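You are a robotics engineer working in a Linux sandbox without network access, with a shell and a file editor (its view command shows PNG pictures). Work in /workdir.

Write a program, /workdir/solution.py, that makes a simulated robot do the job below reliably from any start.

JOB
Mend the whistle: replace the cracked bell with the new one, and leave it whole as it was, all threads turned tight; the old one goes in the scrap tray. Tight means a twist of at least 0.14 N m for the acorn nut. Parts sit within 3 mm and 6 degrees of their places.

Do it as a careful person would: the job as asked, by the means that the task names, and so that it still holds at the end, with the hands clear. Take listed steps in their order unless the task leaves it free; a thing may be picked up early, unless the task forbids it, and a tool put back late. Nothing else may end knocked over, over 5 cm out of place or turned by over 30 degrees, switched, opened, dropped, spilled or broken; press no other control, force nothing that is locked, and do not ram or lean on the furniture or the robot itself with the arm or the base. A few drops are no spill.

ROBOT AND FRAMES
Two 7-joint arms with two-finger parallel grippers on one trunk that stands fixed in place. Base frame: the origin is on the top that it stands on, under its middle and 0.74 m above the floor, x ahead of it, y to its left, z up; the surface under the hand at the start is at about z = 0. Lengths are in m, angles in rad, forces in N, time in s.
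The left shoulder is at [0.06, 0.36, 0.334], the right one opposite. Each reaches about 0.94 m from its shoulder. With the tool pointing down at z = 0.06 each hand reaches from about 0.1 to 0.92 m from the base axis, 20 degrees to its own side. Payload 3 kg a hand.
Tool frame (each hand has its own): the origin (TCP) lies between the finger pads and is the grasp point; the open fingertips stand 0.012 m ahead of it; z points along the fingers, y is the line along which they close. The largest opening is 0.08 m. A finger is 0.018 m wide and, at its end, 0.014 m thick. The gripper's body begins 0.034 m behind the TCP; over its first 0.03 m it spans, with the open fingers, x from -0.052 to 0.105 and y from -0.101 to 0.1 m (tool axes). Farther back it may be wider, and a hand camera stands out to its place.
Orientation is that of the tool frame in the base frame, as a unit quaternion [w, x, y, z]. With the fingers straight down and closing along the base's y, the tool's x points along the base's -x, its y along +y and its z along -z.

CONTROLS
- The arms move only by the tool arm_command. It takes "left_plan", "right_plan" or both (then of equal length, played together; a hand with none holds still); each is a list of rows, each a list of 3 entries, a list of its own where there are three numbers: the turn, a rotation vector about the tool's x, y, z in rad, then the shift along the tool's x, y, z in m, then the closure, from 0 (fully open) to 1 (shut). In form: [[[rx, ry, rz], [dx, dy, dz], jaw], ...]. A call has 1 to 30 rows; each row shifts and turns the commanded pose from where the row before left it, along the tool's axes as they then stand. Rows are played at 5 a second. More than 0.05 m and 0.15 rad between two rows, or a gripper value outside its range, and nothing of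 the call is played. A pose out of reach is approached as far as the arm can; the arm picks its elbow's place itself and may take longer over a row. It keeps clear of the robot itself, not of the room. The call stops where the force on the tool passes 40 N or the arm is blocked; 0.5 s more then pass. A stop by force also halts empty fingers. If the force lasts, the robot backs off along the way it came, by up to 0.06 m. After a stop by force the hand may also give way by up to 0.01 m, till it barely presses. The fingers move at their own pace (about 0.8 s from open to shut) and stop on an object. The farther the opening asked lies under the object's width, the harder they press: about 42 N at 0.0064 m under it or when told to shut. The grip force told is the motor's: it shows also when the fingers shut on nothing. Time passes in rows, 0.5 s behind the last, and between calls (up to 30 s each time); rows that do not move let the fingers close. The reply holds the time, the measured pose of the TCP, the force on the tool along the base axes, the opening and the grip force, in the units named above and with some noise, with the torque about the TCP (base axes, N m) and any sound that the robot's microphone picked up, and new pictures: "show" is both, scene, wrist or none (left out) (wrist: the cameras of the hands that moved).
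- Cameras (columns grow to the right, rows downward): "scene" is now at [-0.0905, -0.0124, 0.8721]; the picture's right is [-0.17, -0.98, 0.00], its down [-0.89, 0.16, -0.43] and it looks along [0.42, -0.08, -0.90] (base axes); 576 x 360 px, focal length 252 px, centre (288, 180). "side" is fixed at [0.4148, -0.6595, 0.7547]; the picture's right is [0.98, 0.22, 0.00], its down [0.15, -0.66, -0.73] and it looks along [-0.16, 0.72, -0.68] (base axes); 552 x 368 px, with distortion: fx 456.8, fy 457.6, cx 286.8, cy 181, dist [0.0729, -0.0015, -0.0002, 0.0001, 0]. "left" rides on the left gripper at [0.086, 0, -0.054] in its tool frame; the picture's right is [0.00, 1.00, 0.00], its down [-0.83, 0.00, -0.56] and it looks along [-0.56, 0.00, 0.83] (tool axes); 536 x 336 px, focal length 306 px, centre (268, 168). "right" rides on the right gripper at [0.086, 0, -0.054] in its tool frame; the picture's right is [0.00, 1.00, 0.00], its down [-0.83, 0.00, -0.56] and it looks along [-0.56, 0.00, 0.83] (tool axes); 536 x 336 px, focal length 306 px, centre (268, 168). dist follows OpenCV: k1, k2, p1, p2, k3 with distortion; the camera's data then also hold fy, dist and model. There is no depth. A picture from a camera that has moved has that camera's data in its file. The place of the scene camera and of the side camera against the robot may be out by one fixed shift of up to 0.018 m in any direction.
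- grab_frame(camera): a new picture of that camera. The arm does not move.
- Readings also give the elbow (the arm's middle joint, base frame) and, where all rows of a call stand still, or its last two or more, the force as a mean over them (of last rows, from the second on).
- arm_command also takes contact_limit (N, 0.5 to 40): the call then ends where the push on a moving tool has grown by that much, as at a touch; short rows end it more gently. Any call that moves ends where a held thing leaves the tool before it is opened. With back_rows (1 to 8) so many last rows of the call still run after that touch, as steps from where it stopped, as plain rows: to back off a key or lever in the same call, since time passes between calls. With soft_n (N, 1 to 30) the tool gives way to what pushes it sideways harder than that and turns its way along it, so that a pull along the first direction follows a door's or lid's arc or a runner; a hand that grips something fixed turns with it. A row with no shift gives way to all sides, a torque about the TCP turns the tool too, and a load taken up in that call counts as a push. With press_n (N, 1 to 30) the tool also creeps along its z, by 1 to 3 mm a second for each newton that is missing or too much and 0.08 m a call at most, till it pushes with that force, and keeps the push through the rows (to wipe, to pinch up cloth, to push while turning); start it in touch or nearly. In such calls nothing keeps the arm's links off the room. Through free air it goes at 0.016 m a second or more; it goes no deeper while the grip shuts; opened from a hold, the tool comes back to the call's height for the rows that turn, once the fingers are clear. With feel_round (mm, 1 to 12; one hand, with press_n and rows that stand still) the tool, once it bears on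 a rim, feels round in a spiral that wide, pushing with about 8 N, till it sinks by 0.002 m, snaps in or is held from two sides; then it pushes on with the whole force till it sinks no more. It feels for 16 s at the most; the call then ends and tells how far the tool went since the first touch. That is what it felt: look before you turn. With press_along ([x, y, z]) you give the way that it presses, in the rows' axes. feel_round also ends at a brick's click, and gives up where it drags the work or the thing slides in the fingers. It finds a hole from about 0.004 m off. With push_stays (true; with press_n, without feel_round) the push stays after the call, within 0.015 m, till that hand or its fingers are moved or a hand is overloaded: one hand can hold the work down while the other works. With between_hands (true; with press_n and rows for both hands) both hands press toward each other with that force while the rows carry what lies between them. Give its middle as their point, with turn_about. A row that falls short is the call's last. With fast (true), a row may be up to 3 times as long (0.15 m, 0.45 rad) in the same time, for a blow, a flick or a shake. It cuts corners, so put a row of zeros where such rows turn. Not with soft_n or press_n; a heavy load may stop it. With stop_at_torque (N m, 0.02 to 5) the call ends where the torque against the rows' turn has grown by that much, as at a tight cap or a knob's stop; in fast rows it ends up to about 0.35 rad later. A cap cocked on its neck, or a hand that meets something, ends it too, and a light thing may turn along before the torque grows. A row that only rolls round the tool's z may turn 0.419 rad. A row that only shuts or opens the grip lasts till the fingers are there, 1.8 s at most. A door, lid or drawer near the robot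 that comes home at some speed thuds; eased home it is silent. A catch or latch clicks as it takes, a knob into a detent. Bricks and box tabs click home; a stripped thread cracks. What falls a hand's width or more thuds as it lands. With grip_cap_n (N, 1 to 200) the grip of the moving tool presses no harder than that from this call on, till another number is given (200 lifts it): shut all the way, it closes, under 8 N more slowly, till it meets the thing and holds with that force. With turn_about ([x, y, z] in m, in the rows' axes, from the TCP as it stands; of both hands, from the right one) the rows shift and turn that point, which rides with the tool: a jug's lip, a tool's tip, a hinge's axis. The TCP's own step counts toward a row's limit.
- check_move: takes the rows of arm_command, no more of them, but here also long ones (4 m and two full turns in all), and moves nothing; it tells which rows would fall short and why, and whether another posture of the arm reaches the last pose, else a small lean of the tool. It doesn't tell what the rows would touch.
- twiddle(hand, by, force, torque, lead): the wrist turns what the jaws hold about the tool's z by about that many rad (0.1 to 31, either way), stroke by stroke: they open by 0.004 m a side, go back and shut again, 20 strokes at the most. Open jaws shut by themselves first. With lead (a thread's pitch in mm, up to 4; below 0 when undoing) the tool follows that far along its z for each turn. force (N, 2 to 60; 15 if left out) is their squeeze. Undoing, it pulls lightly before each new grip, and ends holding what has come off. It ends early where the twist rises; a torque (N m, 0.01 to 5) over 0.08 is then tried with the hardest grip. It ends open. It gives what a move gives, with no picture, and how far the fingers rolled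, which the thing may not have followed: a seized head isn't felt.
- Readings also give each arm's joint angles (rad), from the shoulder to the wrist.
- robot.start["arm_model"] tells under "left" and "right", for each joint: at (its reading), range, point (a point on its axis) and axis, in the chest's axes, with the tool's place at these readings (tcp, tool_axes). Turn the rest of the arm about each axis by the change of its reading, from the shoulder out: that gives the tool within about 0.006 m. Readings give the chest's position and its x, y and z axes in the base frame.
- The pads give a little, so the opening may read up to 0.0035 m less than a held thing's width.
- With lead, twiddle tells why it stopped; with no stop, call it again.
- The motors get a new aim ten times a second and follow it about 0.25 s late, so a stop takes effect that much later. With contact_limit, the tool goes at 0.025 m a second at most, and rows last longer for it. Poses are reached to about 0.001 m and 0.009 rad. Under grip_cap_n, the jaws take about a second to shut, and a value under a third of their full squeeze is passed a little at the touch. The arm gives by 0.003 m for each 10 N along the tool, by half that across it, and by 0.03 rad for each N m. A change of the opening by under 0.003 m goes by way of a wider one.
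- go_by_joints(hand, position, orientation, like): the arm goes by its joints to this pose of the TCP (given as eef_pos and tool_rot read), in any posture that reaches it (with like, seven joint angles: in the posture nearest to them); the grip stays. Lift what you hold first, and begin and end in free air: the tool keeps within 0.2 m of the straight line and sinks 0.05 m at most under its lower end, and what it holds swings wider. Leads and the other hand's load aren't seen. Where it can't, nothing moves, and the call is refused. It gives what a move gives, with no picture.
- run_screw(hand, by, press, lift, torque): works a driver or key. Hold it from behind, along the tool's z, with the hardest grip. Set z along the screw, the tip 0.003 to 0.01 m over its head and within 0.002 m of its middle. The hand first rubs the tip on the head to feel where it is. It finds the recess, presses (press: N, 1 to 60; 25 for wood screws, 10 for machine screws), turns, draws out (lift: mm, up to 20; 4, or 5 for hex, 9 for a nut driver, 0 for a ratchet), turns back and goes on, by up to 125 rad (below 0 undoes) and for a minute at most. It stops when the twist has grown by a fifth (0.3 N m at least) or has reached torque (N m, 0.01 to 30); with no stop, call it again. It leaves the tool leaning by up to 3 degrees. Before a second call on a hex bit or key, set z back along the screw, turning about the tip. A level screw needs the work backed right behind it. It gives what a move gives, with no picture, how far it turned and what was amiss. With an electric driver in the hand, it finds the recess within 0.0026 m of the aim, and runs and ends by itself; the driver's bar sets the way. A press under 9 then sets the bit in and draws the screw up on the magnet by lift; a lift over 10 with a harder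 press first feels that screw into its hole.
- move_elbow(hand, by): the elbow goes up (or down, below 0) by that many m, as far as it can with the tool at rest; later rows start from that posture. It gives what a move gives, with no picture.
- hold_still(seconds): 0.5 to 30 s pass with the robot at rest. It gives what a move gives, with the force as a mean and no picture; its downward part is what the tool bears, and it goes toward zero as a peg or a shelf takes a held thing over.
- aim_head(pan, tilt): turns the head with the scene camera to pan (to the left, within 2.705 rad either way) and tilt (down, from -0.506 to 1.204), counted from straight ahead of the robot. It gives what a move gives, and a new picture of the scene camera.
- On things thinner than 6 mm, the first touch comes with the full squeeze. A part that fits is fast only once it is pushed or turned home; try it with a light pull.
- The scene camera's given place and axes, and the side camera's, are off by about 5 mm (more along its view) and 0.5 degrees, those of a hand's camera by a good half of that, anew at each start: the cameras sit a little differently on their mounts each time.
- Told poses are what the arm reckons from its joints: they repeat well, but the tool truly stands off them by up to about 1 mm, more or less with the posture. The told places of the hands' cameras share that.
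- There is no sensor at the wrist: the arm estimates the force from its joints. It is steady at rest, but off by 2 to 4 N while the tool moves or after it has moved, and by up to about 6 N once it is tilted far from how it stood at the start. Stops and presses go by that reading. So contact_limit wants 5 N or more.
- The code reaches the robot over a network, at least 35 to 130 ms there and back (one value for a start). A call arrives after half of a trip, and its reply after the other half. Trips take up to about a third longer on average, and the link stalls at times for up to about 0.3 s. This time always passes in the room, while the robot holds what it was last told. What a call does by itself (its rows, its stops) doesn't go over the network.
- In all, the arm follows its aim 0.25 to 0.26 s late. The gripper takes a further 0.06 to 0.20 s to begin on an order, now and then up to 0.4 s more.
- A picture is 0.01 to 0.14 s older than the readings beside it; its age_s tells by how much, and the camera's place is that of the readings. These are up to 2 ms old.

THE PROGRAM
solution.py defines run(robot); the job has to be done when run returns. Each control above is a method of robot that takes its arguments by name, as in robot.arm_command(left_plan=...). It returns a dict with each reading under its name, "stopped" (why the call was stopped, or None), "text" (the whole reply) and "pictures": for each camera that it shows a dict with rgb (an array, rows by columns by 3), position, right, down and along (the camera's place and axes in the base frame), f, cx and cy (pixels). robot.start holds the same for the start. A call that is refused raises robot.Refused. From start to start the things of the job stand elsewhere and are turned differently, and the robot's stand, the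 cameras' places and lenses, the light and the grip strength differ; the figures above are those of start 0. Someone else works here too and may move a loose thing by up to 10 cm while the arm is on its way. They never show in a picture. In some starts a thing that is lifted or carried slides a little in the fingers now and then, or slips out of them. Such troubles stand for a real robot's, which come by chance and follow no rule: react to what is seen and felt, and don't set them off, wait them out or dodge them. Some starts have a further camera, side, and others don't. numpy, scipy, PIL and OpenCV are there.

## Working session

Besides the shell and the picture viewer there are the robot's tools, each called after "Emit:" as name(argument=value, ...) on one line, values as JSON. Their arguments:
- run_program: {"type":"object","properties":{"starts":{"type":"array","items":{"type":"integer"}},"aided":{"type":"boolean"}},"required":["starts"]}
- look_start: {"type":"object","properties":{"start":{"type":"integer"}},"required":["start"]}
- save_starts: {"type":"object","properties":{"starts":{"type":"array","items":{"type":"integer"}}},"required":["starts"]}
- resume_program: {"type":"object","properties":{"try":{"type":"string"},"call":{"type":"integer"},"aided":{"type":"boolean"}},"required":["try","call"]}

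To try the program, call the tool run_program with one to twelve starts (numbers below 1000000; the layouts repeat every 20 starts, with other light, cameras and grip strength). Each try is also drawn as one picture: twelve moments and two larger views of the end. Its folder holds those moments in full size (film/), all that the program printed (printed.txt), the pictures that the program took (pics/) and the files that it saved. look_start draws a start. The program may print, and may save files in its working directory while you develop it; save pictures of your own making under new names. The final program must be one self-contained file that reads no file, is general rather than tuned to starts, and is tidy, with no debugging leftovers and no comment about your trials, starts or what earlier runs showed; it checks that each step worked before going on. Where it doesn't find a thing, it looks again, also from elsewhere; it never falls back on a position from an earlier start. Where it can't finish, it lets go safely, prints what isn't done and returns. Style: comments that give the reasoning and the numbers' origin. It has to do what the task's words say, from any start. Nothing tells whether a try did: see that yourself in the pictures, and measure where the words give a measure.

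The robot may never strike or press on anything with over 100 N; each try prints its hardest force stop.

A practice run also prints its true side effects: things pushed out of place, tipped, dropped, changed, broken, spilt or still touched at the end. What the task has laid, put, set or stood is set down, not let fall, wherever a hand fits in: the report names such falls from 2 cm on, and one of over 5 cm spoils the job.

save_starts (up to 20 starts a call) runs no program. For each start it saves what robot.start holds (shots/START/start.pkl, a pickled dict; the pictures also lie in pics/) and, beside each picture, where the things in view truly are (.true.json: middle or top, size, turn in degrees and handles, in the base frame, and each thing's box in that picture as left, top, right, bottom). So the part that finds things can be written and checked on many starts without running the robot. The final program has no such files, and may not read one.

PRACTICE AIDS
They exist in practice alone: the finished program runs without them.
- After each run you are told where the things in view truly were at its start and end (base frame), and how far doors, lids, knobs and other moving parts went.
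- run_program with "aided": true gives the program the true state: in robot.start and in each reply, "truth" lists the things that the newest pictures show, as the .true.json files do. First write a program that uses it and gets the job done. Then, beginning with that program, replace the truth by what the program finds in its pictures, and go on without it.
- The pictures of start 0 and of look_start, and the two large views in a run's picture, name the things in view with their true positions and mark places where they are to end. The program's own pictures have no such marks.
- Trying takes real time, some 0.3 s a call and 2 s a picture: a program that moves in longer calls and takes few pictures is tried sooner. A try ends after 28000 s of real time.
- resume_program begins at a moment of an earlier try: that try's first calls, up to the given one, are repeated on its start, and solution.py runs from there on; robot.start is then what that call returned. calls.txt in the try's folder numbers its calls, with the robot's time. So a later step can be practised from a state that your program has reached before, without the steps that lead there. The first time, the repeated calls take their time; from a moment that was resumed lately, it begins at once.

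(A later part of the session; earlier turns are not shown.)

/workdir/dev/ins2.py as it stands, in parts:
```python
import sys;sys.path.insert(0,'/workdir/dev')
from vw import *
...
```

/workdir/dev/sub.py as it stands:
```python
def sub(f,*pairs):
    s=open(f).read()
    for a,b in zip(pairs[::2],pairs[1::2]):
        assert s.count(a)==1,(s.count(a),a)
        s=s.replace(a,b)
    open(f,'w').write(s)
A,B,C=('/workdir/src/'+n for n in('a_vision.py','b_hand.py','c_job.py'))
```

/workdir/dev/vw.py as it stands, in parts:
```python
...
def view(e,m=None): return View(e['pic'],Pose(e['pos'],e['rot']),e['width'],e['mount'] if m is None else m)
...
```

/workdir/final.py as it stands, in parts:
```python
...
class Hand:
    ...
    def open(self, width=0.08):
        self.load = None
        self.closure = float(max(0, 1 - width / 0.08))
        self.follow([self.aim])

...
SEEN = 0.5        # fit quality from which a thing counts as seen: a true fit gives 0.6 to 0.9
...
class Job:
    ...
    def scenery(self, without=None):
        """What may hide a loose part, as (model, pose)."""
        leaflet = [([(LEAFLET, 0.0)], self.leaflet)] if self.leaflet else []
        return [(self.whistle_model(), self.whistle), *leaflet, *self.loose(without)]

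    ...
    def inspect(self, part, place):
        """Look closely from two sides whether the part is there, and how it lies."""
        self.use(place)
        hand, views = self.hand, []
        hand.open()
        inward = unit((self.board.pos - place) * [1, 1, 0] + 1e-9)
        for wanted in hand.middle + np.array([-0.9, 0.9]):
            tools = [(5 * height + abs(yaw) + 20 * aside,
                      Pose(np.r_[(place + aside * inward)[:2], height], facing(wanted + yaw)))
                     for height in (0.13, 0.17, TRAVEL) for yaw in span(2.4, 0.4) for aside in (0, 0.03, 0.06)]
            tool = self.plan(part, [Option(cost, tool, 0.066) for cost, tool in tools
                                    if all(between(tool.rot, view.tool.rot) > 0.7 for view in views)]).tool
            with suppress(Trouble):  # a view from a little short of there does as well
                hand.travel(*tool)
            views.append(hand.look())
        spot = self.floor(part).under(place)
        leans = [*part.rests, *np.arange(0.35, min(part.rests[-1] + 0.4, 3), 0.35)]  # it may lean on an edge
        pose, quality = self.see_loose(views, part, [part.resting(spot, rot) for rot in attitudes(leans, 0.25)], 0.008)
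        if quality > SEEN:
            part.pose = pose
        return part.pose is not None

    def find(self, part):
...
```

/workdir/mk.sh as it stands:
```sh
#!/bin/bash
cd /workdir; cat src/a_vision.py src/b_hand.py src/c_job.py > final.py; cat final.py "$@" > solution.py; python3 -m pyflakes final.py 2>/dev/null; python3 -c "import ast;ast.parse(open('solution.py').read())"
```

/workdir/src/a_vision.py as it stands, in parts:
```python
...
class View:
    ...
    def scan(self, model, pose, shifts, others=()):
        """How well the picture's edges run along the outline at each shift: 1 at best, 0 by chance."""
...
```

View /tmp/a.png

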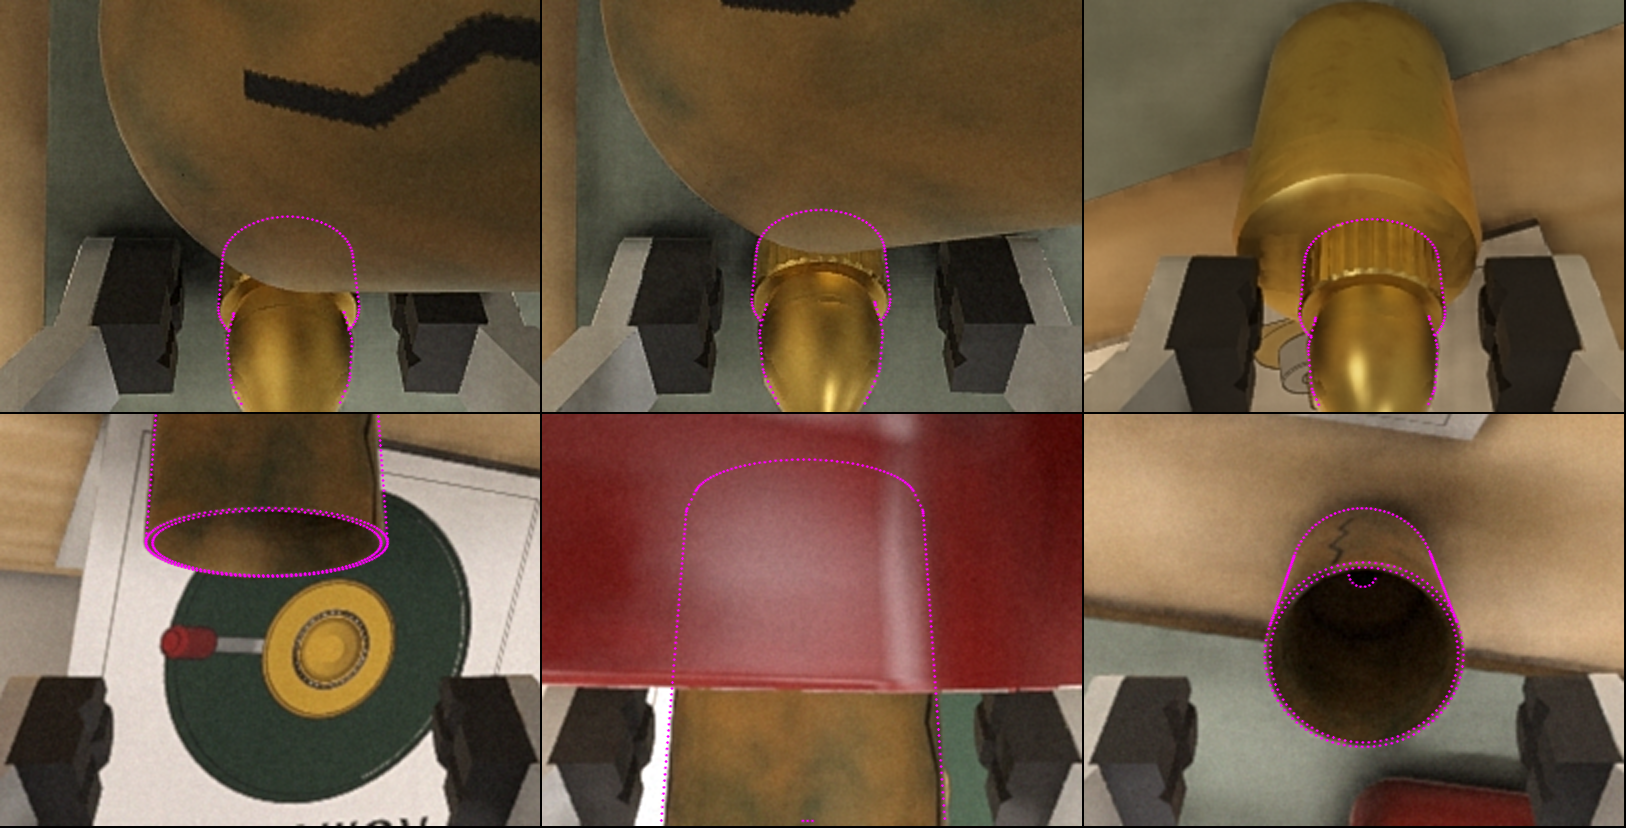

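```bash
cd /workdir && python3 - <<'E'
import sys;sys.path.insert(0,'/workdir/dev')
from sub import *
sub(C,'''        if quality > SEEN:
            part.pose = pose
        return part.pose is not None
''','''        # Clutter may lie under an outline by chance, but its edges do not run along it in both pictures.
        agreement = np.mean([view.scan(part.model, pose, np.zeros((1, 3)), self.scenery(part)) for view in views])
        if quality * agreement > (SEEN - 0.03) ** 2:
            part.pose = pose
        return part.pose is not None
''')
E
./mk.sh dev/probe.py; cat dev/sum.py; cat dev/y.py
```

```text
import sys,glob,re,numpy as np,collections
# summary of a batch: events, then the lowest qualities and largest errors by kind of fit
Q=collections.defaultdict(list)
for f in sorted(glob.glob(f'/workdir/runs/{sys.argv[1]}_*/dbg.txt')):
    L=open(f).read().split('\n');n=f.split('/')[-2];r=[l for l in L if ' rise ' in l]
    print(n,'grip',next((l.split()[-1] for l in L if ' hold ' in l),''),'left' if any('calibrate left' in l for l in L) else '','short',sum('short stroke' in l for l in L),'|',' ; '.join(' '.join(l.split()[2:7:2]) for l in r[-5:]),r[-1][r[-1].index('['):] if r else '')
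    for l in L:
        if '  ! ' in l and 'recover' not in l or ('stop' in l and "[] F" not in l and 'stopped ' not in l) : print('    ',l[:130])
        m=re.match(r'\d+ +fit #(\d+) (\w+) (.*) q (\S+) \[.*?\] err \[(.*)\]',l)
        if m:
            e=np.array(m[5].split(),float);Q[m[2],m[3]].append((float(m[4]),np.hypot(*e[:2]),e[2],n[4:]+'#'+m[1]))
if len(sys.argv)>2:
  for k,v in sorted(Q.items()):
    good=sorted(x for x in v if x[1]<3);bad=sorted((x for x in v if x[1]>=3),reverse=True)
    print(*k,len(good),'low',[(x[0],x[3]) for x in good[:2]],'maxerr',max([(round(float(x[1]),1),x[3]) for x in good],default=''),'| off',[(x[0],int(x[1]),x[3]) for x in bad[:2]])

# ---- drop test: opens the fingers at a random row of a carry
_rng=[None];_left=[DROP_N]
_fo=Hand.follow
def follow(s,poses,**o):
    if _rng[0] is None: _rng[0]=np.random.default_rng(int(abs(s.robot.start['left_eef_pos'][0]+s.robot.start['right_eef_pos'][1])*1e5)+DROP_SEED)
    st=[f.name for f in traceback.extract_stack()]
    if s.load and _left[0] and 'go' in st and not set(st)&{'unscrew','tighten','wind_back','let_go'} and np.linalg.norm(poses[-1].pos-s.aim.pos)>0.02:
        hit=np.flatnonzero(_rng[0].random(len(poses))<DROP_P)
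        if len(hit):
            _left[0]-=1;_fo(s,poses[:hit[0]+1],**o);part=s.load;s.load=None;w=s.opening;s.closure=float(1-(w+.004)/.08);_fo(s,[s.aim]*2);part.lose(s.pose.pos)
            _p('  ! test drop',part.name,s.pose.pos*1e3);raise Trouble('test drop of the '+part.name)
    return _fo(s,poses,**o)
Hand.follow=follow
```

Emit:
run_program(starts=[144,145,147,151,152,153,154,155,156,157,158,159], aided=true)

```text
start 144: the program ran to its end; ended at 857 s after 621 calls; force stops 0; side effects: none; picture: runs/049_start144/film.png
truly, at the start (base frame, m): new bell middle [0.369, 0.185, 0.036], turned -175.0 degrees; lock collar middle [0.36, 0.02, 0.147], turned -90.0 degrees; acorn nut middle [0.36, 0.02, 0.167], turned -90.0 degrees; cracked bell middle [0.36, 0.02, 0.116], turned -90.0 degrees; scrap tray top [0.35, -0.13, 0.013], turned 90.0 degrees; leaflet middle [0.58, 0.047, 0.133], turned -94.0 degrees; scrap tray middle [0.35, -0.13, 0.023], turned -90.0 degrees
truly, at the end (base frame, m): new bell middle [0.354, 0.019, 0.116], turned 137.0 degrees; lock collar middle [0.354, 0.02, 0.147], turned -24.0 degrees; acorn nut middle [0.354, 0.02, 0.167], turned -2.0 degrees; cracked bell middle [0.349, -0.128, 0.04], turned -67.0 degrees; scrap tray top [0.35, -0.13, 0.013], turned 90.0 degrees
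The whistle is mended.

start 145: the program ran to its end; ended at 832 s after 644 calls; force stops 0; side effects: none; picture: runs/049_start145/film.png
truly, at the start (base frame, m): new bell middle [0.349, 0.24, 0.036], turned 144.0 degrees; lock collar middle [0.36, 0.02, 0.147], turned -90.0 degrees; acorn nut middle [0.36, 0.02, 0.167], turned -90.0 degrees; cracked bell middle [0.36, 0.02, 0.116], turned -90.0 degrees; scrap tray top [0.35, -0.13, 0.013], turned 90.0 degrees; leaflet middle [0.585, 0.053, 0.133], turned -95.0 degrees
truly, at the end (base frame, m): new bell middle [0.36, 0.021, 0.116], turned 120.0 degrees; lock collar middle [0.36, 0.021, 0.147], turned -104.0 degrees; acorn nut middle [0.36, 0.021, 0.167], turned -154.0 degrees; cracked bell middle [0.35, -0.124, 0.04], turned -67.0 degrees; scrap tray top [0.35, -0.13, 0.013], turned 90.0 degrees
The whistle is mended.

start 147: the program ran to its end; ended at 822 s after 615 calls; force stops 0; side effects: none; picture: runs/049_start147/film.png
truly, at the start (base frame, m): new bell middle [0.312, 0.233, 0.036], turned -141.0 degrees; lock collar middle [0.26, 0.07, 0.147], turned -90.0 degrees; acorn nut middle [0.26, 0.07, 0.167], turned -90.0 degrees; cracked bell middle [0.26, 0.07, 0.116], turned -90.0 degrees; scrap tray top [0.25, -0.08, 0.013], turned 90.0 degrees; leaflet middle [0.465, -0.009, 0.133], turned -90.0 degrees
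truly, at the end (base frame, m): new bell middle [0.26, 0.068, 0.116], turned -166.0 degrees; lock collar middle [0.26, 0.068, 0.147], turned 105.0 degrees; acorn nut middle [0.26, 0.068, 0.167], turned 21.0 degrees; cracked bell middle [0.249, -0.08, 0.04], turned -67.0 degrees
The whistle is mended.

start 151: the program ran to its end; ended at 871 s after 634 calls; force stops 0; side effects: none; picture: runs/049_start151/film.png
truly, at the start (base frame, m): new bell middle [0.281, 0.283, 0.036], turned -159.0 degrees; lock collar middle [0.36, 0.12, 0.147], turned -90.0 degrees; acorn nut middle [0.36, 0.12, 0.167], turned -90.0 degrees; cracked bell middle [0.36, 0.12, 0.116], turned -90.0 degrees; scrap tray top [0.35, -0.03, 0.013], turned 90.0 degrees; leaflet middle [0.593, 0.022, 0.133], turned -93.0 degrees; whistle body middle [0.36, 0.119, 0.085], turned -90.0 degrees; scrap tray middle [0.35, -0.03, 0.023], turned -90.0 degrees; whistle board middle [0.35, 0.12, 0.005], turned -90.0 degrees
truly, at the end (base frame, m): new bell middle [0.359, 0.118, 0.116], turned 173.0 degrees; lock collar middle [0.359, 0.119, 0.147], turned -46.0 degrees; acorn nut middle [0.359, 0.118, 0.167], turned -3.0 degrees; cracked bell middle [0.35, -0.03, 0.04], turned -65.0 degrees; scrap tray top [0.35, -0.03, 0.013], turned 90.0 degrees
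The whistle is mended.

start 152: the program ran to its end; ended at 1086 s after 709 calls; force stops 0; side effects: none; picture: runs/049_start152/film.png
truly, at the start (base frame, m): new bell middle [0.341, 0.152, 0.036], turned 153.0 degrees; lock collar middle [0.26, 0.02, 0.147], turned -90.0 degrees; acorn nut middle [0.26, 0.02, 0.167], turned -90.0 degrees; cracked bell middle [0.26, 0.02, 0.116], turned -90.0 degrees; scrap tray top [0.25, -0.13, 0.013], turned 90.0 degrees; leaflet middle [0.511, -0.029, 0.133], turned -89.0 degrees; whistle body middle [0.26, 0.019, 0.085], turned -90.0 degrees
truly, at the end (base frame, m): new bell middle [0.258, 0.009, 0.116], turned 135.0 degrees; lock collar middle [0.258, 0.009, 0.147], turned -80.0 degrees; acorn nut middle [0.258, 0.009, 0.167], turned -4.0 degrees; cracked bell middle [0.252, -0.126, 0.04], turned -112.0 degrees; scrap tray top [0.25, -0.131, 0.013], turned 90.0 degrees
Trouble: the lock collar slipped out of the fingers.
Trouble: the new bell slipped out of the fingers.
The whistle is mended.

start 153: the program ran to its end; ended at 768 s after 579 calls; force stops 0; side effects: none; picture: runs/049_start153/film.png
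truly, at the start (base frame, m): new bell middle [0.268, 0.256, 0.036], turned 159.0 degrees; lock collar middle [0.21, 0.07, 0.147], turned -90.0 degrees; acorn nut middle [0.21, 0.07, 0.167], turned -90.0 degrees; cracked bell middle [0.21, 0.07, 0.116], turned -90.0 degrees; scrap tray top [0.2, -0.08, 0.013], turned 90.0 degrees; leaflet middle [0.43, 0.178, 0.133], turned -93.0 degrees; whistle body middle [0.21, 0.069, 0.085], turned -90.0 degrees; scrap tray middle [0.2, -0.08, 0.023], turned -90.0 degrees; whistle board middle [0.2, 0.07, 0.005], turned -90.0 degrees
truly, at the end (base frame, m): new bell middle [0.208, 0.068, 0.116], turned 130.0 degrees; lock collar middle [0.208, 0.068, 0.147], turned -96.0 degrees; acorn nut middle [0.208, 0.067, 0.167], turned 19.0 degrees; cracked bell middle [0.201, -0.081, 0.04], turned -66.0 degrees
The whistle is mended.

start 154: the program ran to its end; ended at 850 s after 623 calls; force stops 0; side effects: none; picture: runs/049_start154/film.png
truly, at the start (base frame, m): new bell middle [0.224, 0.23, 0.036], turned 146.0 degrees; lock collar middle [0.26, 0.07, 0.147], turned -90.0 degrees; acorn nut middle [0.26, 0.07, 0.167], turned -90.0 degrees; cracked bell middle [0.26, 0.07, 0.116], turned -90.0 degrees; scrap tray top [0.25, -0.08, 0.013], turned 90.0 degrees; leaflet middle [0.481, 0.079, 0.133], turned -93.0 degrees; whistle body middle [0.26, 0.069, 0.085], turned -90.0 degrees; scrap tray middle [0.25, -0.08, 0.023], turned -90.0 degrees; whistle board middle [0.25, 0.07, 0.005], turned -90.0 degrees
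truly, at the end (base frame, m): new bell middle [0.257, 0.07, 0.116], turned 120.0 degrees; lock collar middle [0.256, 0.07, 0.147], turned -94.0 degrees; acorn nut middle [0.257, 0.07, 0.167], turned 22.0 degrees; cracked bell middle [0.251, -0.08, 0.04], turned -67.0 degrees; scrap tray top [0.25, -0.08, 0.013], turned 90.0 degrees
The whistle is mended.

start 155: the program ran to its end; ended at 1064 s after 701 calls; force stops 0; side effects: none; picture: runs/049_start155/film.png
truly, at the start (base frame, m): new bell middle [0.303, 0.24, 0.036], turned 79.0 degrees; lock collar middle [0.26, 0.07, 0.147], turned -90.0 degrees; acorn nut middle [0.26, 0.07, 0.167], turned -90.0 degrees; cracked bell middle [0.26, 0.07, 0.116], turned -90.0 degrees; scrap tray top [0.25, -0.08, 0.013], turned 90.0 degrees; leaflet middle [0.517, -0.037, 0.133], turned -91.0 degrees; scrap tray middle [0.25, -0.08, 0.023], turned -90.0 degrees; whistle body middle [0.26, 0.069, 0.085], turned -90.0 degrees
truly, at the end (base frame, m): new bell middle [0.251, 0.073, 0.116], turned 19.0 degrees; lock collar middle [0.251, 0.073, 0.147], turned -127.0 degrees; acorn nut middle [0.251, 0.073, 0.167], turned -75.0 degrees; cracked bell middle [0.25, -0.078, 0.04], turned -66.0 degrees; scrap tray top [0.25, -0.08, 0.013], turned 90.0 degrees
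Trouble: the acorn nut is not where it was.
Trouble: the acorn nut slipped out of the fingers.
The whistle is mended.

start 156: the program ran to its end; ended at 945 s after 665 calls; force stops 0; side effects: none; picture: runs/049_start156/film.png
truly, at the start (base frame, m): new bell middle [0.224, 0.187, 0.036], turned -13.0 degrees; lock collar middle [0.26, 0.07, 0.147], turned -90.0 degrees; acorn nut middle [0.26, 0.07, 0.167], turned -90.0 degrees; cracked bell middle [0.26, 0.07, 0.116], turned -90.0 degrees; scrap tray top [0.25, -0.08, 0.013], turned 90.0 degrees; leaflet middle [0.517, 0.062, 0.133], turned -88.0 degrees; whistle body middle [0.26, 0.069, 0.085], turned -90.0 degrees
truly, at the end (base frame, m): new bell middle [0.26, 0.067, 0.116], turned -96.0 degrees; lock collar middle [0.26, 0.068, 0.147], turned -93.0 degrees; acorn nut middle [0.26, 0.068, 0.167], turned 27.0 degrees; cracked bell middle [0.25, -0.079, 0.04], turned -66.0 degrees
Trouble: the new bell slipped out of the fingers.
Trouble: the new bell slipped out of the fingers.
The whistle is mended.

start 157: the program ran to its end; ended at 808 s after 609 calls; force stops 0; side effects: none; picture: runs/049_start157/film.png
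truly, at the start (base frame, m): new bell middle [0.233, 0.224, 0.036], turned 81.0 degrees; lock collar middle [0.21, 0.07, 0.147], turned -90.0 degrees; acorn nut middle [0.21, 0.07, 0.167], turned -90.0 degrees; cracked bell middle [0.21, 0.07, 0.116], turned -90.0 degrees; scrap tray top [0.2, -0.08, 0.013], turned 90.0 degrees; leaflet middle [0.465, 0.143, 0.133], turned -92.0 degrees; whistle body middle [0.21, 0.069, 0.085], turned -90.0 degrees
truly, at the end (base frame, m): new bell middle [0.208, 0.069, 0.116], turned 52.0 degrees; lock collar middle [0.208, 0.069, 0.147], turned -68.0 degrees; acorn nut middle [0.209, 0.069, 0.167], turned 110.0 degrees; cracked bell middle [0.2, -0.078, 0.04], turned -65.0 degrees; scrap tray top [0.2, -0.08, 0.013], turned 90.0 degrees
The whistle is mended.

start 158: the program ran to its end; ended at 778 s after 586 calls; force stops 0; side effects: none; picture: runs/049_start158/film.png
truly, at the start (base frame, m): new bell middle [0.316, 0.064, 0.036], turned -131.0 degrees; lock collar middle [0.31, -0.03, 0.147], turned -90.0 degrees; acorn nut middle [0.31, -0.03, 0.167], turned -90.0 degrees; cracked bell middle [0.31, -0.03, 0.116], turned -90.0 degrees; scrap tray top [0.3, -0.18, 0.013], turned 90.0 degrees; leaflet middle [0.544, 0.067, 0.133], turned -96.0 degrees; scrap tray middle [0.3, -0.18, 0.023], turned -90.0 degrees
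truly, at the end (base frame, m): new bell middle [0.308, -0.028, 0.116], turned -167.0 degrees; lock collar middle [0.308, -0.028, 0.147], turned -112.0 degrees; acorn nut middle [0.308, -0.028, 0.167], turned 22.0 degrees; cracked bell middle [0.298, -0.174, 0.04], turned -66.0 degrees; scrap tray top [0.299, -0.18, 0.013], turned 90.0 degrees
The whistle is mended.

start 159: the program ran to its end; ended at 833 s after 654 calls; force stops 0; side effects: none; picture: runs/049_start159/film.png
truly, at the start (base frame, m): new bell middle [0.273, 0.172, 0.036], turned -57.0 degrees; lock collar middle [0.36, 0.07, 0.147], turned -90.0 degrees; acorn nut middle [0.36, 0.07, 0.167], turned -90.0 degrees; cracked bell middle [0.36, 0.07, 0.116], turned -90.0 degrees; scrap tray top [0.35, -0.08, 0.013], turned 90.0 degrees; leaflet middle [0.573, -0.005, 0.133], turned -88.0 degrees; scrap tray middle [0.35, -0.08, 0.023], turned -90.0 degrees; whistle body middle [0.36, 0.069, 0.085], turned -90.0 degrees
truly, at the end (base frame, m): new bell middle [0.351, 0.074, 0.116], turned -95.0 degrees; lock collar middle [0.352, 0.074, 0.147], turned -107.0 degrees; acorn nut middle [0.351, 0.074, 0.167], turned 14.0 degrees; cracked bell middle [0.346, -0.081, 0.04], turned -67.0 degrees; scrap tray top [0.349, -0.08, 0.013], turned 90.0 degrees
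The whistle is mended.
```

```bash
cd /workdir; python3 dev/sum.py 049 q; grep -h "leaflet q" runs/049_*/dbg.txt
```

```text
049_start144 grip 23.7  short 0 | 0.12 115.0 -19.0 ; 0.17 114.0 -23.0 ; 0.05 112.0 -23.0 ; 0.04 111.0 -23.0 ; 0.18 111.0 -23.0 [-6.3 -0.4]
049_start145 grip 27.6  short 0 | -0.16 -56.0 0.0 ; 0.03 -57.0 0.0 ; 0.09 -63.0 0.0 ; 0.01 -64.0 0.0 ; 0.13 -64.0 0.0 [-0.   1.1]
049_start147 grip 34.4  short 0 | -0.03 121.0 -1.0 ; -0.05 118.0 -1.0 ; -0.01 113.0 -1.0 ; -0.05 112.0 -1.0 ; 0.04 112.0 -1.0 [-0.3 -1.8]
049_start151 grip 41.3 left short 0 | 0.35 96.0 -1.0 ; 0.21 95.0 -2.0 ; 0.25 90.0 -2.0 ; 0.18 89.0 -2.0 ; 0.15 89.0 -2.0 [-0.1 -0.8]
049_start152 grip 19.6 left short 0 | 0.12 117.0 -26.0 ; -0.52 116.0 -28.0 ; -0.35 115.0 -28.0 ; -0.37 114.0 -28.0 ; -0.18 114.0 -28.0 [ -2.  -11.9]
     395   ! go set_down right [175.2  65.1 118. ] to [175.3  65.4  52. ] [0.578, 0.145, 0.693, 2.595, -0.23, 0.443, 1.471] t: 394.7
     395   ! set_down the lock collar slipped out of the fingers
     395   ! put_away the lock collar slipped out of the fingers
     581    stop [342.1 149.9 246.2]  ['heard: thud'] F [1.1, -1.0, -2.5]
     582   ! go travel right [335.7 137.1 246.8] to [260.5  17.8 245.5] [-0.977, -0.367, 1.983, 2.087, 0.421, 0.937, 0.414] t: 582.2
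     582   ! thread_on the new bell slipped out of the fingers
     582   ! put_on the new bell slipped out of the fingers
049_start153 grip 21.1  short 0 | -0.01 117.0 -2.0 ; -0.60 115.0 -3.0 ; -0.44 114.0 -3.0 ; -0.64 113.0 -3.0 ; -0.43 112.0 -3.0 [-1.5 -2. ]
049_start154 grip 29.3  short 0 | -0.11 123.0 0.0 ; 0.00 120.0 -1.0 ; 0.02 115.0 -1.0 ; 0.07 114.0 -1.0 ; -0.04 114.0 -2.0 [-3.5  0.3]
049_start155 grip 42.4 left short 0 | 0.14 54.0 -28.0 ; 0.02 54.0 -35.0 ; 0.03 51.0 -35.0 ; 0.20 50.0 -35.0 ; 0.05 50.0 -35.0 [-9.2  3. ]
     563   ! pick_loose the acorn nut is not where it was
     563   ! put_on the acorn nut is not where it was
     640   ! go travel right [270.8 241.4 245.8] to [271.3 242.4 245.2] [1.785, 0.419, -0.616, 1.817, 0.281, 0.991, 0.656] t: 640.0
     640   ! thread_on the acorn nut slipped out of the fingers
     640   ! put_on the acorn nut slipped out of the fingers
049_start156 grip 43.2  short 0 | 0.08 126.0 1.0 ; 0.24 125.0 1.0 ; 0.17 119.0 0.0 ; 0.23 118.0 0.0 ; 0.19 117.0 0.0 [-0.  -2.4]
     443   ! go pick_loose right [223.8 187.1  81.2] to [224.1 187.1  82. ] [0.806, 0.531, 0.456, 2.122, -0.415, 0.574, 0.766] t: 443.4
     443   ! pick_loose the new bell slipped out of the fingers
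     443   ! put_on the new bell slipped out of the fingers
     518   ! go pick_loose right [224.  185.1  82.5] to [223.6 186.   82. ] [0.805, 0.522, 0.456, 2.131, -0.428, 0.571, 1.768] t: 518.0
     518   ! pick_loose the new bell slipped out of the fingers
     518   ! put_on the new bell slipped out of the fingers
049_start157 grip 44.3  short 0 | -0.03 -156.0 2.0 ; 0.27 -157.0 1.0 ; 0.12 -159.0 1.0 ; 0.23 -160.0 1.0 ; 0.22 -161.0 1.0 [-1.7 -1.3]
049_start158 grip 42.8  short 0 | -0.47 126.0 1.0 ; -0.24 124.0 1.0 ; -0.37 116.0 1.0 ; -0.48 115.0 1.0 ; -0.38 111.0 1.0 [-1.7  1.6]
049_start159 grip 35.8  short 0 | -0.00 123.0 -12.0 ; -0.25 123.0 -13.0 ; -0.30 119.0 -13.0 ; -0.17 118.0 -13.0 ; -0.15 118.0 -14.0 [-8.2  4.1]
calibrate whistle body 15 low [(0.7, 'start156#4'), (0.73, 'start144#4')] maxerr (1.6, 'start151#60') | off []
find_whistle whistle body 6 low [(0.56, 'start156#0'), (0.59, 'start152#0')] maxerr (2.3, 'start147#0') | off [(0.71, 4, 'start158#0'), (0.68, 4, 'start151#0')]
has_followed acorn nut 12 low [(0.78, 'start147#39'), (0.82, 'start156#38')] maxerr (1.7, 'start159#39') | off []
has_followed bell 27 low [(0.56, 'start156#49'), (0.62, 'start157#49')] maxerr (2.2, 'start157#49') | off []
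has_followed lock collar 23 low [(0.63, 'start144#43'), (0.64, 'start154#43')] maxerr (1.9, 'start158#43') | off []
inspect acorn nut 2 low [(0.74, 'start155#78'), (0.8, 'start155#68')] maxerr (0.9, 'start155#78') | off []
inspect lock collar 1 low [(0.76, 'start152#48')] maxerr (1.6, 'start152#48') | off []
inspect new bell 15 low [(0.81, 'start152#9'), (0.83, 'start156#56')] maxerr (1.7, 'start159#10') | off []
look_over cracked bell 12 low [(0.74, 'start157#86'), (0.8, 'start156#98')] maxerr (2.4, 'start159#87') | off []
measured_grip acorn nut 26 low [(0.67, 'start151#68'), (0.75, 'start156#76')] maxerr (1.6, 'start159#65') | off [(0.06, 89, 'start155#65')]
measured_grip lock collar 24 low [(0.64, 'start154#61'), (0.69, 'start144#58')] maxerr (2.2, 'start152#69') | off []
measured_grip new bell 30 low [(0.77, 'start157#52'), (0.79, 'start154#52')] maxerr (1.8, 'start159#52') | off []
see_frame leaflet 3 low [(0.48, 'start144#6'), (0.49, 'start154#6')] maxerr (2.6, 'start157#6') | off [(0.73, 3, 'start152#6'), (0.69, 4, 'start156#6')]
see_frame scrap tray 30 low [(0.68, 'start147#87'), (0.68, 'start151#90')] maxerr (2.7, 'start159#5') | off [(0.71, 5, 'start158#5'), (0.71, 4, 'start155#102')]
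see_frame whistle board 12 low [(0.85, 'start145#5'), (0.85, 'start157#5')] maxerr (2.0, 'start158#5') | off []
see_load acorn nut 48 low [(0.22, 'start159#38'), (0.24, 'start159#67')] maxerr (2.1, 'start153#69') | off []
see_load bell 54 low [(0.39, 'start145#57'), (0.44, 'start159#49')] maxerr (1.7, 'start152#65') | off []
see_load lock collar 48 low [(0.25, 'start145#63'), (0.32, 'start155#62')] maxerr (1.9, 'start145#63') | off []
see_nut acorn nut 370 low [(0.7, 'start152#13'), (0.75, 'start144#13')] maxerr (2.6, 'start159#77') | off []
see_on_stem acorn nut 24 low [(0.73, 'start156#97'), (0.74, 'start157#85')] maxerr (2.2, 'start155#101') | off []
see_on_stem bell 24 low [(0.72, 'start157#45'), (0.73, 'start156#45')] maxerr (1.7, 'start152#67') | off []
see_on_stem lock collar 24 low [(0.72, 'start154#40'), (0.74, 'start144#40')] maxerr (1.7, 'start159#41') | off []
see_resting_load acorn nut 170 low [(0.56, 'start155#71'), (0.61, 'start155#81')] maxerr (2.9, 'start158#16') | off []
see_resting_load bell 30 low [(0.52, 'start156#46'), (0.52, 'start159#47')] maxerr (2.0, 'start152#64') | off []
see_resting_load lock collar 25 low [(0.41, 'start147#42'), (0.44, 'start153#62')] maxerr (2.4, 'start153#62') | off []
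see_whistle whistle body 490 low [(0.59, 'start157#56'), (0.62, 'start155#54')] maxerr (2.6, 'start158#1') | off [(0.84, 3, 'start155#72'), (0.82, 3, 'start151#1')]
set_down acorn nut 12 low [(0.82, 'start154#39'), (0.85, 'start155#39')] maxerr (1.4, 'start159#40') | off []
set_down cracked bell 12 low [(0.75, 'start156#50'), (0.76, 'start157#50')] maxerr (1.6, 'start151#50') | off []
set_down lock collar 11 low [(0.64, 'start154#44'), (0.71, 'start157#44')] maxerr (1.6, 'start159#45') | off []
sightings acorn nut 2 low [(0.63, 'start155#66'), (0.86, 'start155#76')] maxerr (1.5, 'start155#76') | off [(0.67, 562, 'start155#66'), (0.64, 213, 'start155#76')]
sightings lock collar 1 low [(0.95, 'start152#42')] maxerr (0.2, 'start152#42') | off [(0.65, 193, 'start152#42'), (0.64, 243, 'start152#42')]
sightings new bell 35 low [(0.75, 'start156#7'), (0.76, 'start156#7')] maxerr (2.0, 'start153#7') | off [(0.74, 285, 'start154#7'), (0.74, 133, 'start152#7')]
45    fit #6 see_frame leaflet q 0.48 [581.   48.4 133. ] err [1.  1.4 0. ] tilt 0/0
42    fit #6 see_frame leaflet q 0.51 [587.4  55.1 133. ] err [2.4 2.1 0. ] tilt 0/0
42    fit #6 see_frame leaflet q 0.43 [449.   -9.6 133. ] err [-16.   -0.6   0. ] tilt 0/0
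45    fit #7 see_frame leaflet q 0.67 [465.8 -12.  133. ] err [ 0.8 -3.   0. ] tilt 0/0
43    fit #6 see_frame leaflet q 0.52 [593.8  13.5 133. ] err [ 0.8 -8.5  0. ] tilt 0/0
44    fit #6 see_frame leaflet q 0.73 [514.3 -31.1 133. ] err [ 3.3 -2.1  0. ] tilt 0/0
42    fit #6 see_frame leaflet q 0.59 [431.5 183.7 133. ] err [1.5 5.7 0. ] tilt 0/0
43    fit #6 see_frame leaflet q 0.49 [481.8  79.9 133. ] err [0.8 0.9 0. ] tilt 0/0
42    fit #6 see_frame leaflet q 0.66 [518.5 -41.3 133. ] err [ 1.5 -4.3  0. ] tilt 0/0
42    fit #6 see_frame leaflet q 0.69 [518.5  58.  133. ] err [ 1.5 -4.   0. ] tilt 0/0
41    fit #6 see_frame leaflet q 0.59 [465.6 140.5 133. ] err [ 0.6 -2.5  0. ] tilt 0/0
43    fit #6 see_frame leaflet q 0.52 [545.6  72.5 133. ] err [1.6 5.5 0. ] tilt 0/0
43    fit #6 see_frame leaflet q 0.43 [571.9  -1.3 133. ] err [-1.1  3.7  0. ] tilt 0/0
46    fit #7 see_frame leaflet q 0.64 [571.1  -7.6 133. ] err [-1.9 -2.6  0. ] tilt 0/0
```

View /workdir/runs/049_start152/film.png

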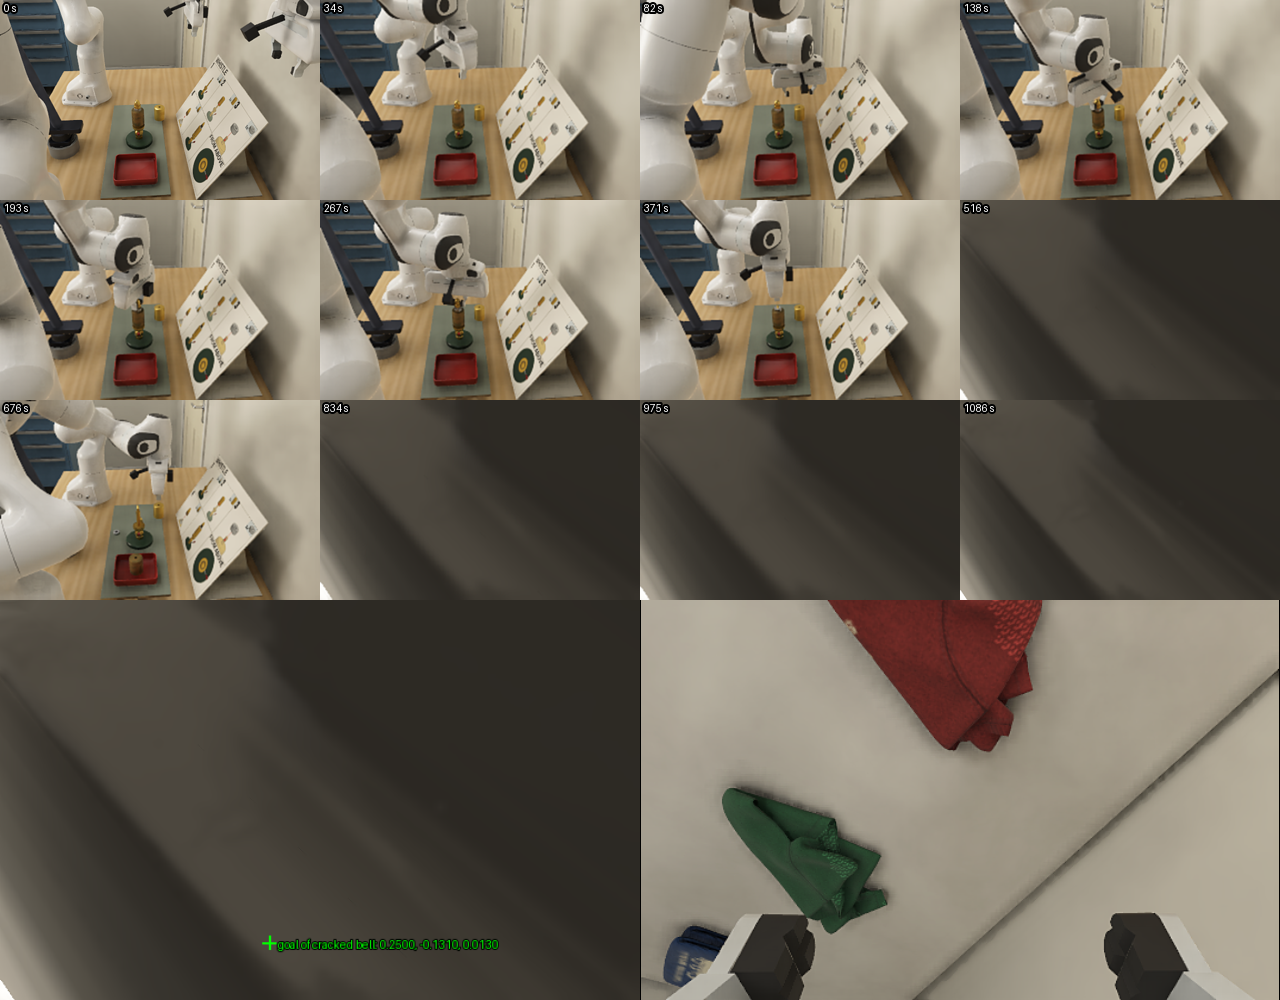

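```bash
cd /workdir && for s in 155 144 152 159; do echo == $s; grep " rise \|catch_thread\|tighten\|unscrew" runs/049_start$s/dbg.txt | awk '{printf "%s %s %s %s %s%s%s%s | ", $1,($2=="rise"?$3:$2),$5,$7,$8,$9,$10,$11} END{print ""}'; done; python3 - <<'E'
import glob,re
for f in sorted(glob.glob('/workdir/runs/04[3-9]_*/dbg.txt')):
    r=[l.split() for l in open(f) if ' rise ' in l]
    if r: print(f.split('/')[-2][4:],r[-1][6],end='; ')
E
```

```text
== 155
98 unscrew    | 104 -0.25 0.0 0.0 [-0.1-0.1] | 119 0.54 171.0 1.0 [-0.7-0.3] | 132 1.13 -17.0 1.0 [-0.9-0.5] | 148 1.70 155.0 1.0 [-1.-0.8] | 161 2.44 -33.0 1.0 [-1.1-0.2] | 174 3.19 139.0 1.0 [-1.0.] | 188 3.81 -49.0 1.0 [-1.0.2] | 202 4.29 123.0 1.0 [-1.2-0.1] | 216 4.94 -64.0 1.0 [-0.90.1] | 230 5.49 108.0 1.0 [-0.90.] | 244 6.03 -79.0 1.0 [-1.10.2] | 278 6.62 93.0 2.0 [-1.4-0.5] | 313 7.31 -95.0 2.0 [-1.6-0.8] | 791 catch_thread    | 799 tighten    | 809 6.93 -164.0 1.0 [-2.2-0.7] | 822 6.25 24.0 1.0 [-2.2-0.7] | 834 5.61 -147.0 1.0 [-2.1-0.7] | 846 5.01 41.0 1.0 [-2.2-0.6] | 858 4.36 -131.0 1.0 [-2.2-0.5] | 870 3.91 58.0 1.0 [-2.-0.5] | 882 3.15 -114.0 1.0 [-1.9-0.8] | 893 2.63 75.0 1.0 [-2.-0.6] | 905 1.98 -97.0 1.0 [-2.-0.5] | 917 1.38 91.0 1.0 [-2.1-0.6] | 930 0.97 -77.0 1.0 [-2.2-0.5] | 942 0.27 112.0 1.0 [-2.2-0.6] | 955 0.20 57.0 -2.0 [-3.40.1] | 968 0.14 54.0 -28.0 [-8.42.4] | 978 0.02 54.0 -35.0 [-9.3.3] | 990 0.03 51.0 -35.0 [-9.13.2] | 1002 0.20 50.0 -35.0 [-9.3.4] | 1013 0.05 50.0 -35.0 [-9.23.] | 
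== 144
101 unscrew    | 107 -0.13 0.0 0.0 [0.1-0.1] | 122 -0.26 165.0 0.0 [-0.10.1] | 136 1.08 -22.0 0.0 [0.-0.1] | 149 1.69 149.0 0.0 [0.-0.1] | 162 2.32 -39.0 0.0 [0.2-0.1] | 176 2.94 134.0 0.0 [-0.1-0.1] | 190 3.59 -55.0 0.0 [0.1-0.2] | 204 4.17 117.0 0.0 [-0.-0.] | 217 4.82 -71.0 0.0 [0.10.2] | 233 5.51 101.0 0.0 [0.1-0.2] | 247 6.10 -87.0 0.0 [-0.-0.1] | 288 6.69 85.0 0.0 [-0.2-0.1] | 329 7.29 -104.0 0.0 [-0.5-0.3] | 602 catch_thread    | 612 tighten    | 623 6.88 -103.0 0.0 [-1.1-1.5] | 636 6.35 84.0 0.0 [-1.1-1.4] | 648 5.87 -88.0 0.0 [-1.1-1.3] | 660 5.15 102.0 0.0 [-0.9-1.4] | 673 4.55 -71.0 0.0 [-1.1-1.3] | 685 3.79 117.0 0.0 [-1.3-1.5] | 697 3.16 -54.0 0.0 [-1.3-1.7] | 710 2.57 133.0 0.0 [-1.-1.5] | 722 1.92 -38.0 0.0 [-1.4-1.5] | 734 1.25 151.0 0.0 [-1.4-1.8] | 747 0.86 -21.0 0.0 [-1.6-1.7] | 759 0.27 167.0 0.0 [-1.7-1.7] | 771 0.14 118.0 -18.0 [-8.41.] | 784 0.12 115.0 -19.0 [-8.50.2] | 796 0.17 114.0 -23.0 [-6.3-0.4] | 808 0.05 112.0 -23.0 [-6.2-0.5] | 820 0.04 111.0 -23.0 [-6.3-0.5] | 831 0.18 111.0 -23.0 [-6.3-0.4] | 
== 152
99 unscrew    | 105 -0.73 0.0 0.0 [0.1-0.4] | 120 -0.79 164.0 0.0 [-0.1-0.7] | 132 1.10 -23.0 0.0 [0.1-0.7] | 146 1.63 148.0 0.0 [0.2-0.8] | 160 2.33 -39.0 0.0 [0.3-0.8] | 175 2.86 132.0 1.0 [0.7-1.1] | 189 3.48 -58.0 1.0 [0.8-0.7] | 203 4.10 115.0 1.0 [1.-0.8] | 216 4.72 -72.0 1.0 [0.6-1.1] | 230 5.30 99.0 1.0 [0.5-1.2] | 244 5.98 -88.0 1.0 [0.7-1.1] | 289 6.62 82.0 1.0 [1.6-1.] | 323 7.13 -105.0 0.0 [1.7-1.] | 848 catch_thread    | 857 tighten    | 867 6.76 -104.0 0.0 [0.8-1.8] | 879 6.14 84.0 0.0 [1.2-2.2] | 891 5.59 -89.0 0.0 [1.2-2.4] | 902 5.08 104.0 0.0 [1.4-2.6] | 914 4.42 -68.0 0.0 [1.6-2.6] | 926 3.73 125.0 0.0 [1.5-2.6] | 938 3.20 -48.0 0.0 [1.6-2.8] | 950 2.61 141.0 0.0 [1.6-2.8] | 962 2.14 -31.0 0.0 [1.5-3.] | 974 1.42 157.0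 0.0 [1.7-3.1] | 984 0.93 -11.0 0.0 [1.7-3.3] | 995 0.16 177.0 0.0 [1.6-3.5] | 1008 0.13 118.0 -4.0 [1.6-5.1] | 1019 0.12 117.0 -26.0 [-2.4-12.2] | 1031 -0.52 116.0 -28.0 [-1.6-11.8] | 1041 -0.35 115.0 -28.0 [-1.6-11.8] | 1050 -0.37 114.0 -28.0 [-1.9-11.7] | 1059 -0.18 114.0 -28.0 [-2.-11.9] | 
== 159
99 unscrew    | 105 -0.05 0.0 0.0 [0.2-0.] | 117 0.67 172.0 0.0 [0.20.] | 129 1.34 -16.0 0.0 [0.2-0.1] | 142 2.18 156.0 0.0 [-0.50.2] | 157 2.72 -32.0 0.0 [-0.40.4] | 170 3.34 140.0 0.0 [-0.40.2] | 183 4.08 -48.0 0.0 [0.0.7] | 196 4.57 123.0 1.0 [-0.30.7] | 210 5.21 -65.0 1.0 [-0.60.8] | 224 5.86 107.0 1.0 [-0.40.7] | 262 6.53 -81.0 1.0 [-0.41.1] | 299 7.08 91.0 1.0 [-0.21.4] | 334 7.76 -96.0 0.0 [-1.21.8] | 591 catch_thread    | 602 tighten    | 612 6.65 -96.0 0.0 [-2.2.3] | 624 6.22 91.0 0.0 [-2.22.3] | 636 5.46 -74.0 0.0 [-1.82.] | 648 4.93 113.0 0.0 [-2.12.1] | 659 4.35 -54.0 0.0 [-2.22.] | 671 3.64 134.0 0.0 [-2.41.8] | 682 3.08 -33.0 0.0 [-2.22.2] | 694 2.40 154.0 0.0 [-2.42.] | 706 1.76 -18.0 0.0 [-2.32.3] | 718 1.05 171.0 0.0 [-2.52.2] | 731 0.63 -2.0 0.0 [-2.72.] | 742 0.03 -173.0 0.0 [-2.72.1] | 754 -0.10 125.0 -11.0 [-8.4.2] | 766 -0.00 123.0 -12.0 [-8.14.4] | 777 -0.25 123.0 -13.0 [-7.84.2] | 788 -0.30 119.0 -13.0 [-7.94.2] | 799 -0.17 118.0 -13.0 [-7.84.4] | 808 -0.15 118.0 -14.0 [-8.24.1] | 
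start100 -2.0; start101 1.0; start102 -2.0; start103 0.0; start104 -1.0; start105 -2.0; start106 0.0; start107 -1.0; start108 -11.0; start109 -1.0; start110 0.0; start111 0.0; start112 2.0; start113 0.0; start130 -8.0; start131 0.0; start133 -6.0; start134 -2.0; start135 -4.0; start136 -12.0; start137 -1.0; start138 -5.0; start144 -23.0; start145 0.0; start147 -1.0; start151 -2.0; start152 -28.0; start153 -3.0; start154 -2.0; start155 -35.0; start156 0.0; start157 1.0; start158 1.0; start159 -14.0; 
```

```bash
cd /workdir && grep -n "" runs/049_start144/calls.txt | awk -F'[ :]+' '{print}' | grep -n "74[0-9]\.\| 75[0-9]\.\| 76[0-9]\." | cut -c1-160 | head -30; python3 - <<'E'
import glob,re,numpy as np
# per-stroke advance during run-down, and body turn per phase
for f in sorted(glob.glob('/workdir/runs/04[389]_*/dbg.txt')):
    L=open(f).read().split('\n');k=max([i for i,l in enumerate(L) if ' tighten' in l],default=0)
    r=np.array([[float(l.split()[j]) for j in(2,4,6)] for l in L[k:] if ' rise ' in l])
    if k: print(f.split('/')[-2][4:],'adv',((-np.diff(r[:,1]))%360).astype(int)[[0,1,2,3,4,-10,-9,-8,-7,-6,-5,-4,-3,-2,-1]],'body',np.diff(r[:,2]).astype(int)[-7:])
E
```

```text
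534:534:534 740.2 s arm_command
535:535:535 742.4 s arm_command
536:536:536 743.2 s arm_command
537:537:537 744.0 s arm_command
538:538:538 745.0 s arm_command
539:539:539 745.9 s arm_command
540:540:540 746.7 s arm_command
541:541:541 748.5 s arm_command
542:542:542 751.4 s arm_command
543:543:543 752.4 s arm_command
544:544:544 754.6 s arm_command
545:545:545 755.4 s arm_command
546:546:546 756.3 s arm_command
547:547:547 757.3 s arm_command
548:548:548 758.1 s arm_command
549:549:549 759.0 s arm_command
550:550:550 760.6 s arm_command
551:551:551 763.4 s arm_command
552:552:552 764.5 s arm_command
553:553:553 766.7 s arm_command
554:554:554 767.6 s arm_command
555:555:555 768.4 s arm_command
556:556:556 769.5 s arm_command
start100 adv [172 169 172 172 172 172 172 170 173  48   4   2   4   1   1] body [ 0  0 -1  0  0  0 -1]
start101 adv [172 167 172 164 173 170 172 171 170  66   3   1   9 359   1] body [ 0  0  0  0  0 -1  0]
start102 adv [171 171 173 171 171 172 172 169 172  69   3   2   1   0   1] body [ 0  0  0 -1  0 -1  0]
start103 adv [173 171 173 172 172 171 173 172 169  42   2   1   6   0   1] body [ 0  0  0 -1  0 -1  0]
start104 adv [170 171 172 167 173 173 166 173 172  54   3   0  13   0   1] body [ 0  0  0 -1  0  0 -1]
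start105 adv [172 169 173 171 171 173 172 169 174  46   2   2   6   1   1] body [ 0  0  0 -1  0  0  0]
start106 adv [172 168 172 166 173 172 170 170 170  60   3   0   7   6   1] body [ 0  0  0 -2  0  0  0]
start107 adv [172 167 172 172 171 172 167 171 166  66   2   1   6   1   1] body [ 0  0  0 -1  0  0  0]
start108 adv [172 172 172 172 169 172 171 169 173  53   2   2   4   0   0] body [ 0 -1 -8 -2  0 -1 -1]
start109 adv [172 170 171 173 169 172 172 172 172 172  51   4   6   0   1] body [ 0  0 -1  0  0 -1  0]
start130 adv [172 171 173 165 173 172 170 172 172  57   2   2   5   1   0] body [ 0 -1 -2  0 -1  0 -2]
start133 adv [172 170 173 172 169 171 169 172 172  58   1   1   4   1   0] body [ 0  0 -1 -2 -1  0 -1]
start134 adv [170 169 173 165 173 168 171 169 169  68   1   1   7   1   1] body [ 0  0 -1 -1  0  0  0]
start135 adv [173 163 171 169 171 170 170 172 164  70   3   1   4   1   1] body [ 0  0  0 -4  0  0  0]
start136 adv [173 162 171 167 173 171 168 172 165 172  78   2   7   9   0] body [  0   0  -1 -11   0   0   0]
start137 adv [171 171 172 170 172 173 169 173 171  49   3   1   6   1   0] body [0 0 0 0 0 0 0]
start138 adv [173 171 173 173 172 173 165 172 171 173  53   3   3   1   1] body [ 0  0 -4 -2  0  0  0]
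start144 adv [173 172 170 173 172 171 171 172 172  49   3   1   2   1   0] body [  0 -18  -1  -4   0   0   0]
start145 adv [172 162 171 168 172 170 171 173 171  64   1   1   6   1   0] body [0 0 0 0 0 0 0]
start147 adv [173 171 172 170 169 172 168 172 171  64   4   3   5   1   0] body [0 0 0 0 0 0 0]
start151 adv [171 168 172 171 172 173 171 171 172  60   1   1   5   1   0] body [ 0  0 -3 -1  0  0  0]
start152 adv [172 173 167 172 167 172 172 168 172  59   1   1   1   1   0] body [  0  -4 -22  -2   0   0   0]
start153 adv [173 172 171 172 172 172 172 172 172 170  52   2   1   1   1] body [ 0  0 -3 -1  0  0  0]
start154 adv [173 170 172 172 169 170 172 172 169 172  56   3   5   1   0] body [ 0  0  0 -1  0  0 -1]
start155 adv [172 171 172 172 171 172 172 168 171  55   3   0   3   1   0] body [  0  -3 -26  -7   0   0   0]
start156 adv [172 168 172 171 173 172 172 171 173  48   3   1   6   1   1] body [ 0  0  0  0 -1  0  0]
start157 adv [173 172 169 172 172 170 172 172 171  49   5   1   2   1   1] body [ 0  0  0 -1  0  0  0]
start158 adv [173 163 172 166 173 173 165 172 166 172  76   2   8   1   4] body [0 0 0 0 0 0 0]
start159 adv [173 165 173 167 172 172 171 173 171  62   2   0   4   1   0] body [  0 -11  -1  -1   0   0  -1]
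```

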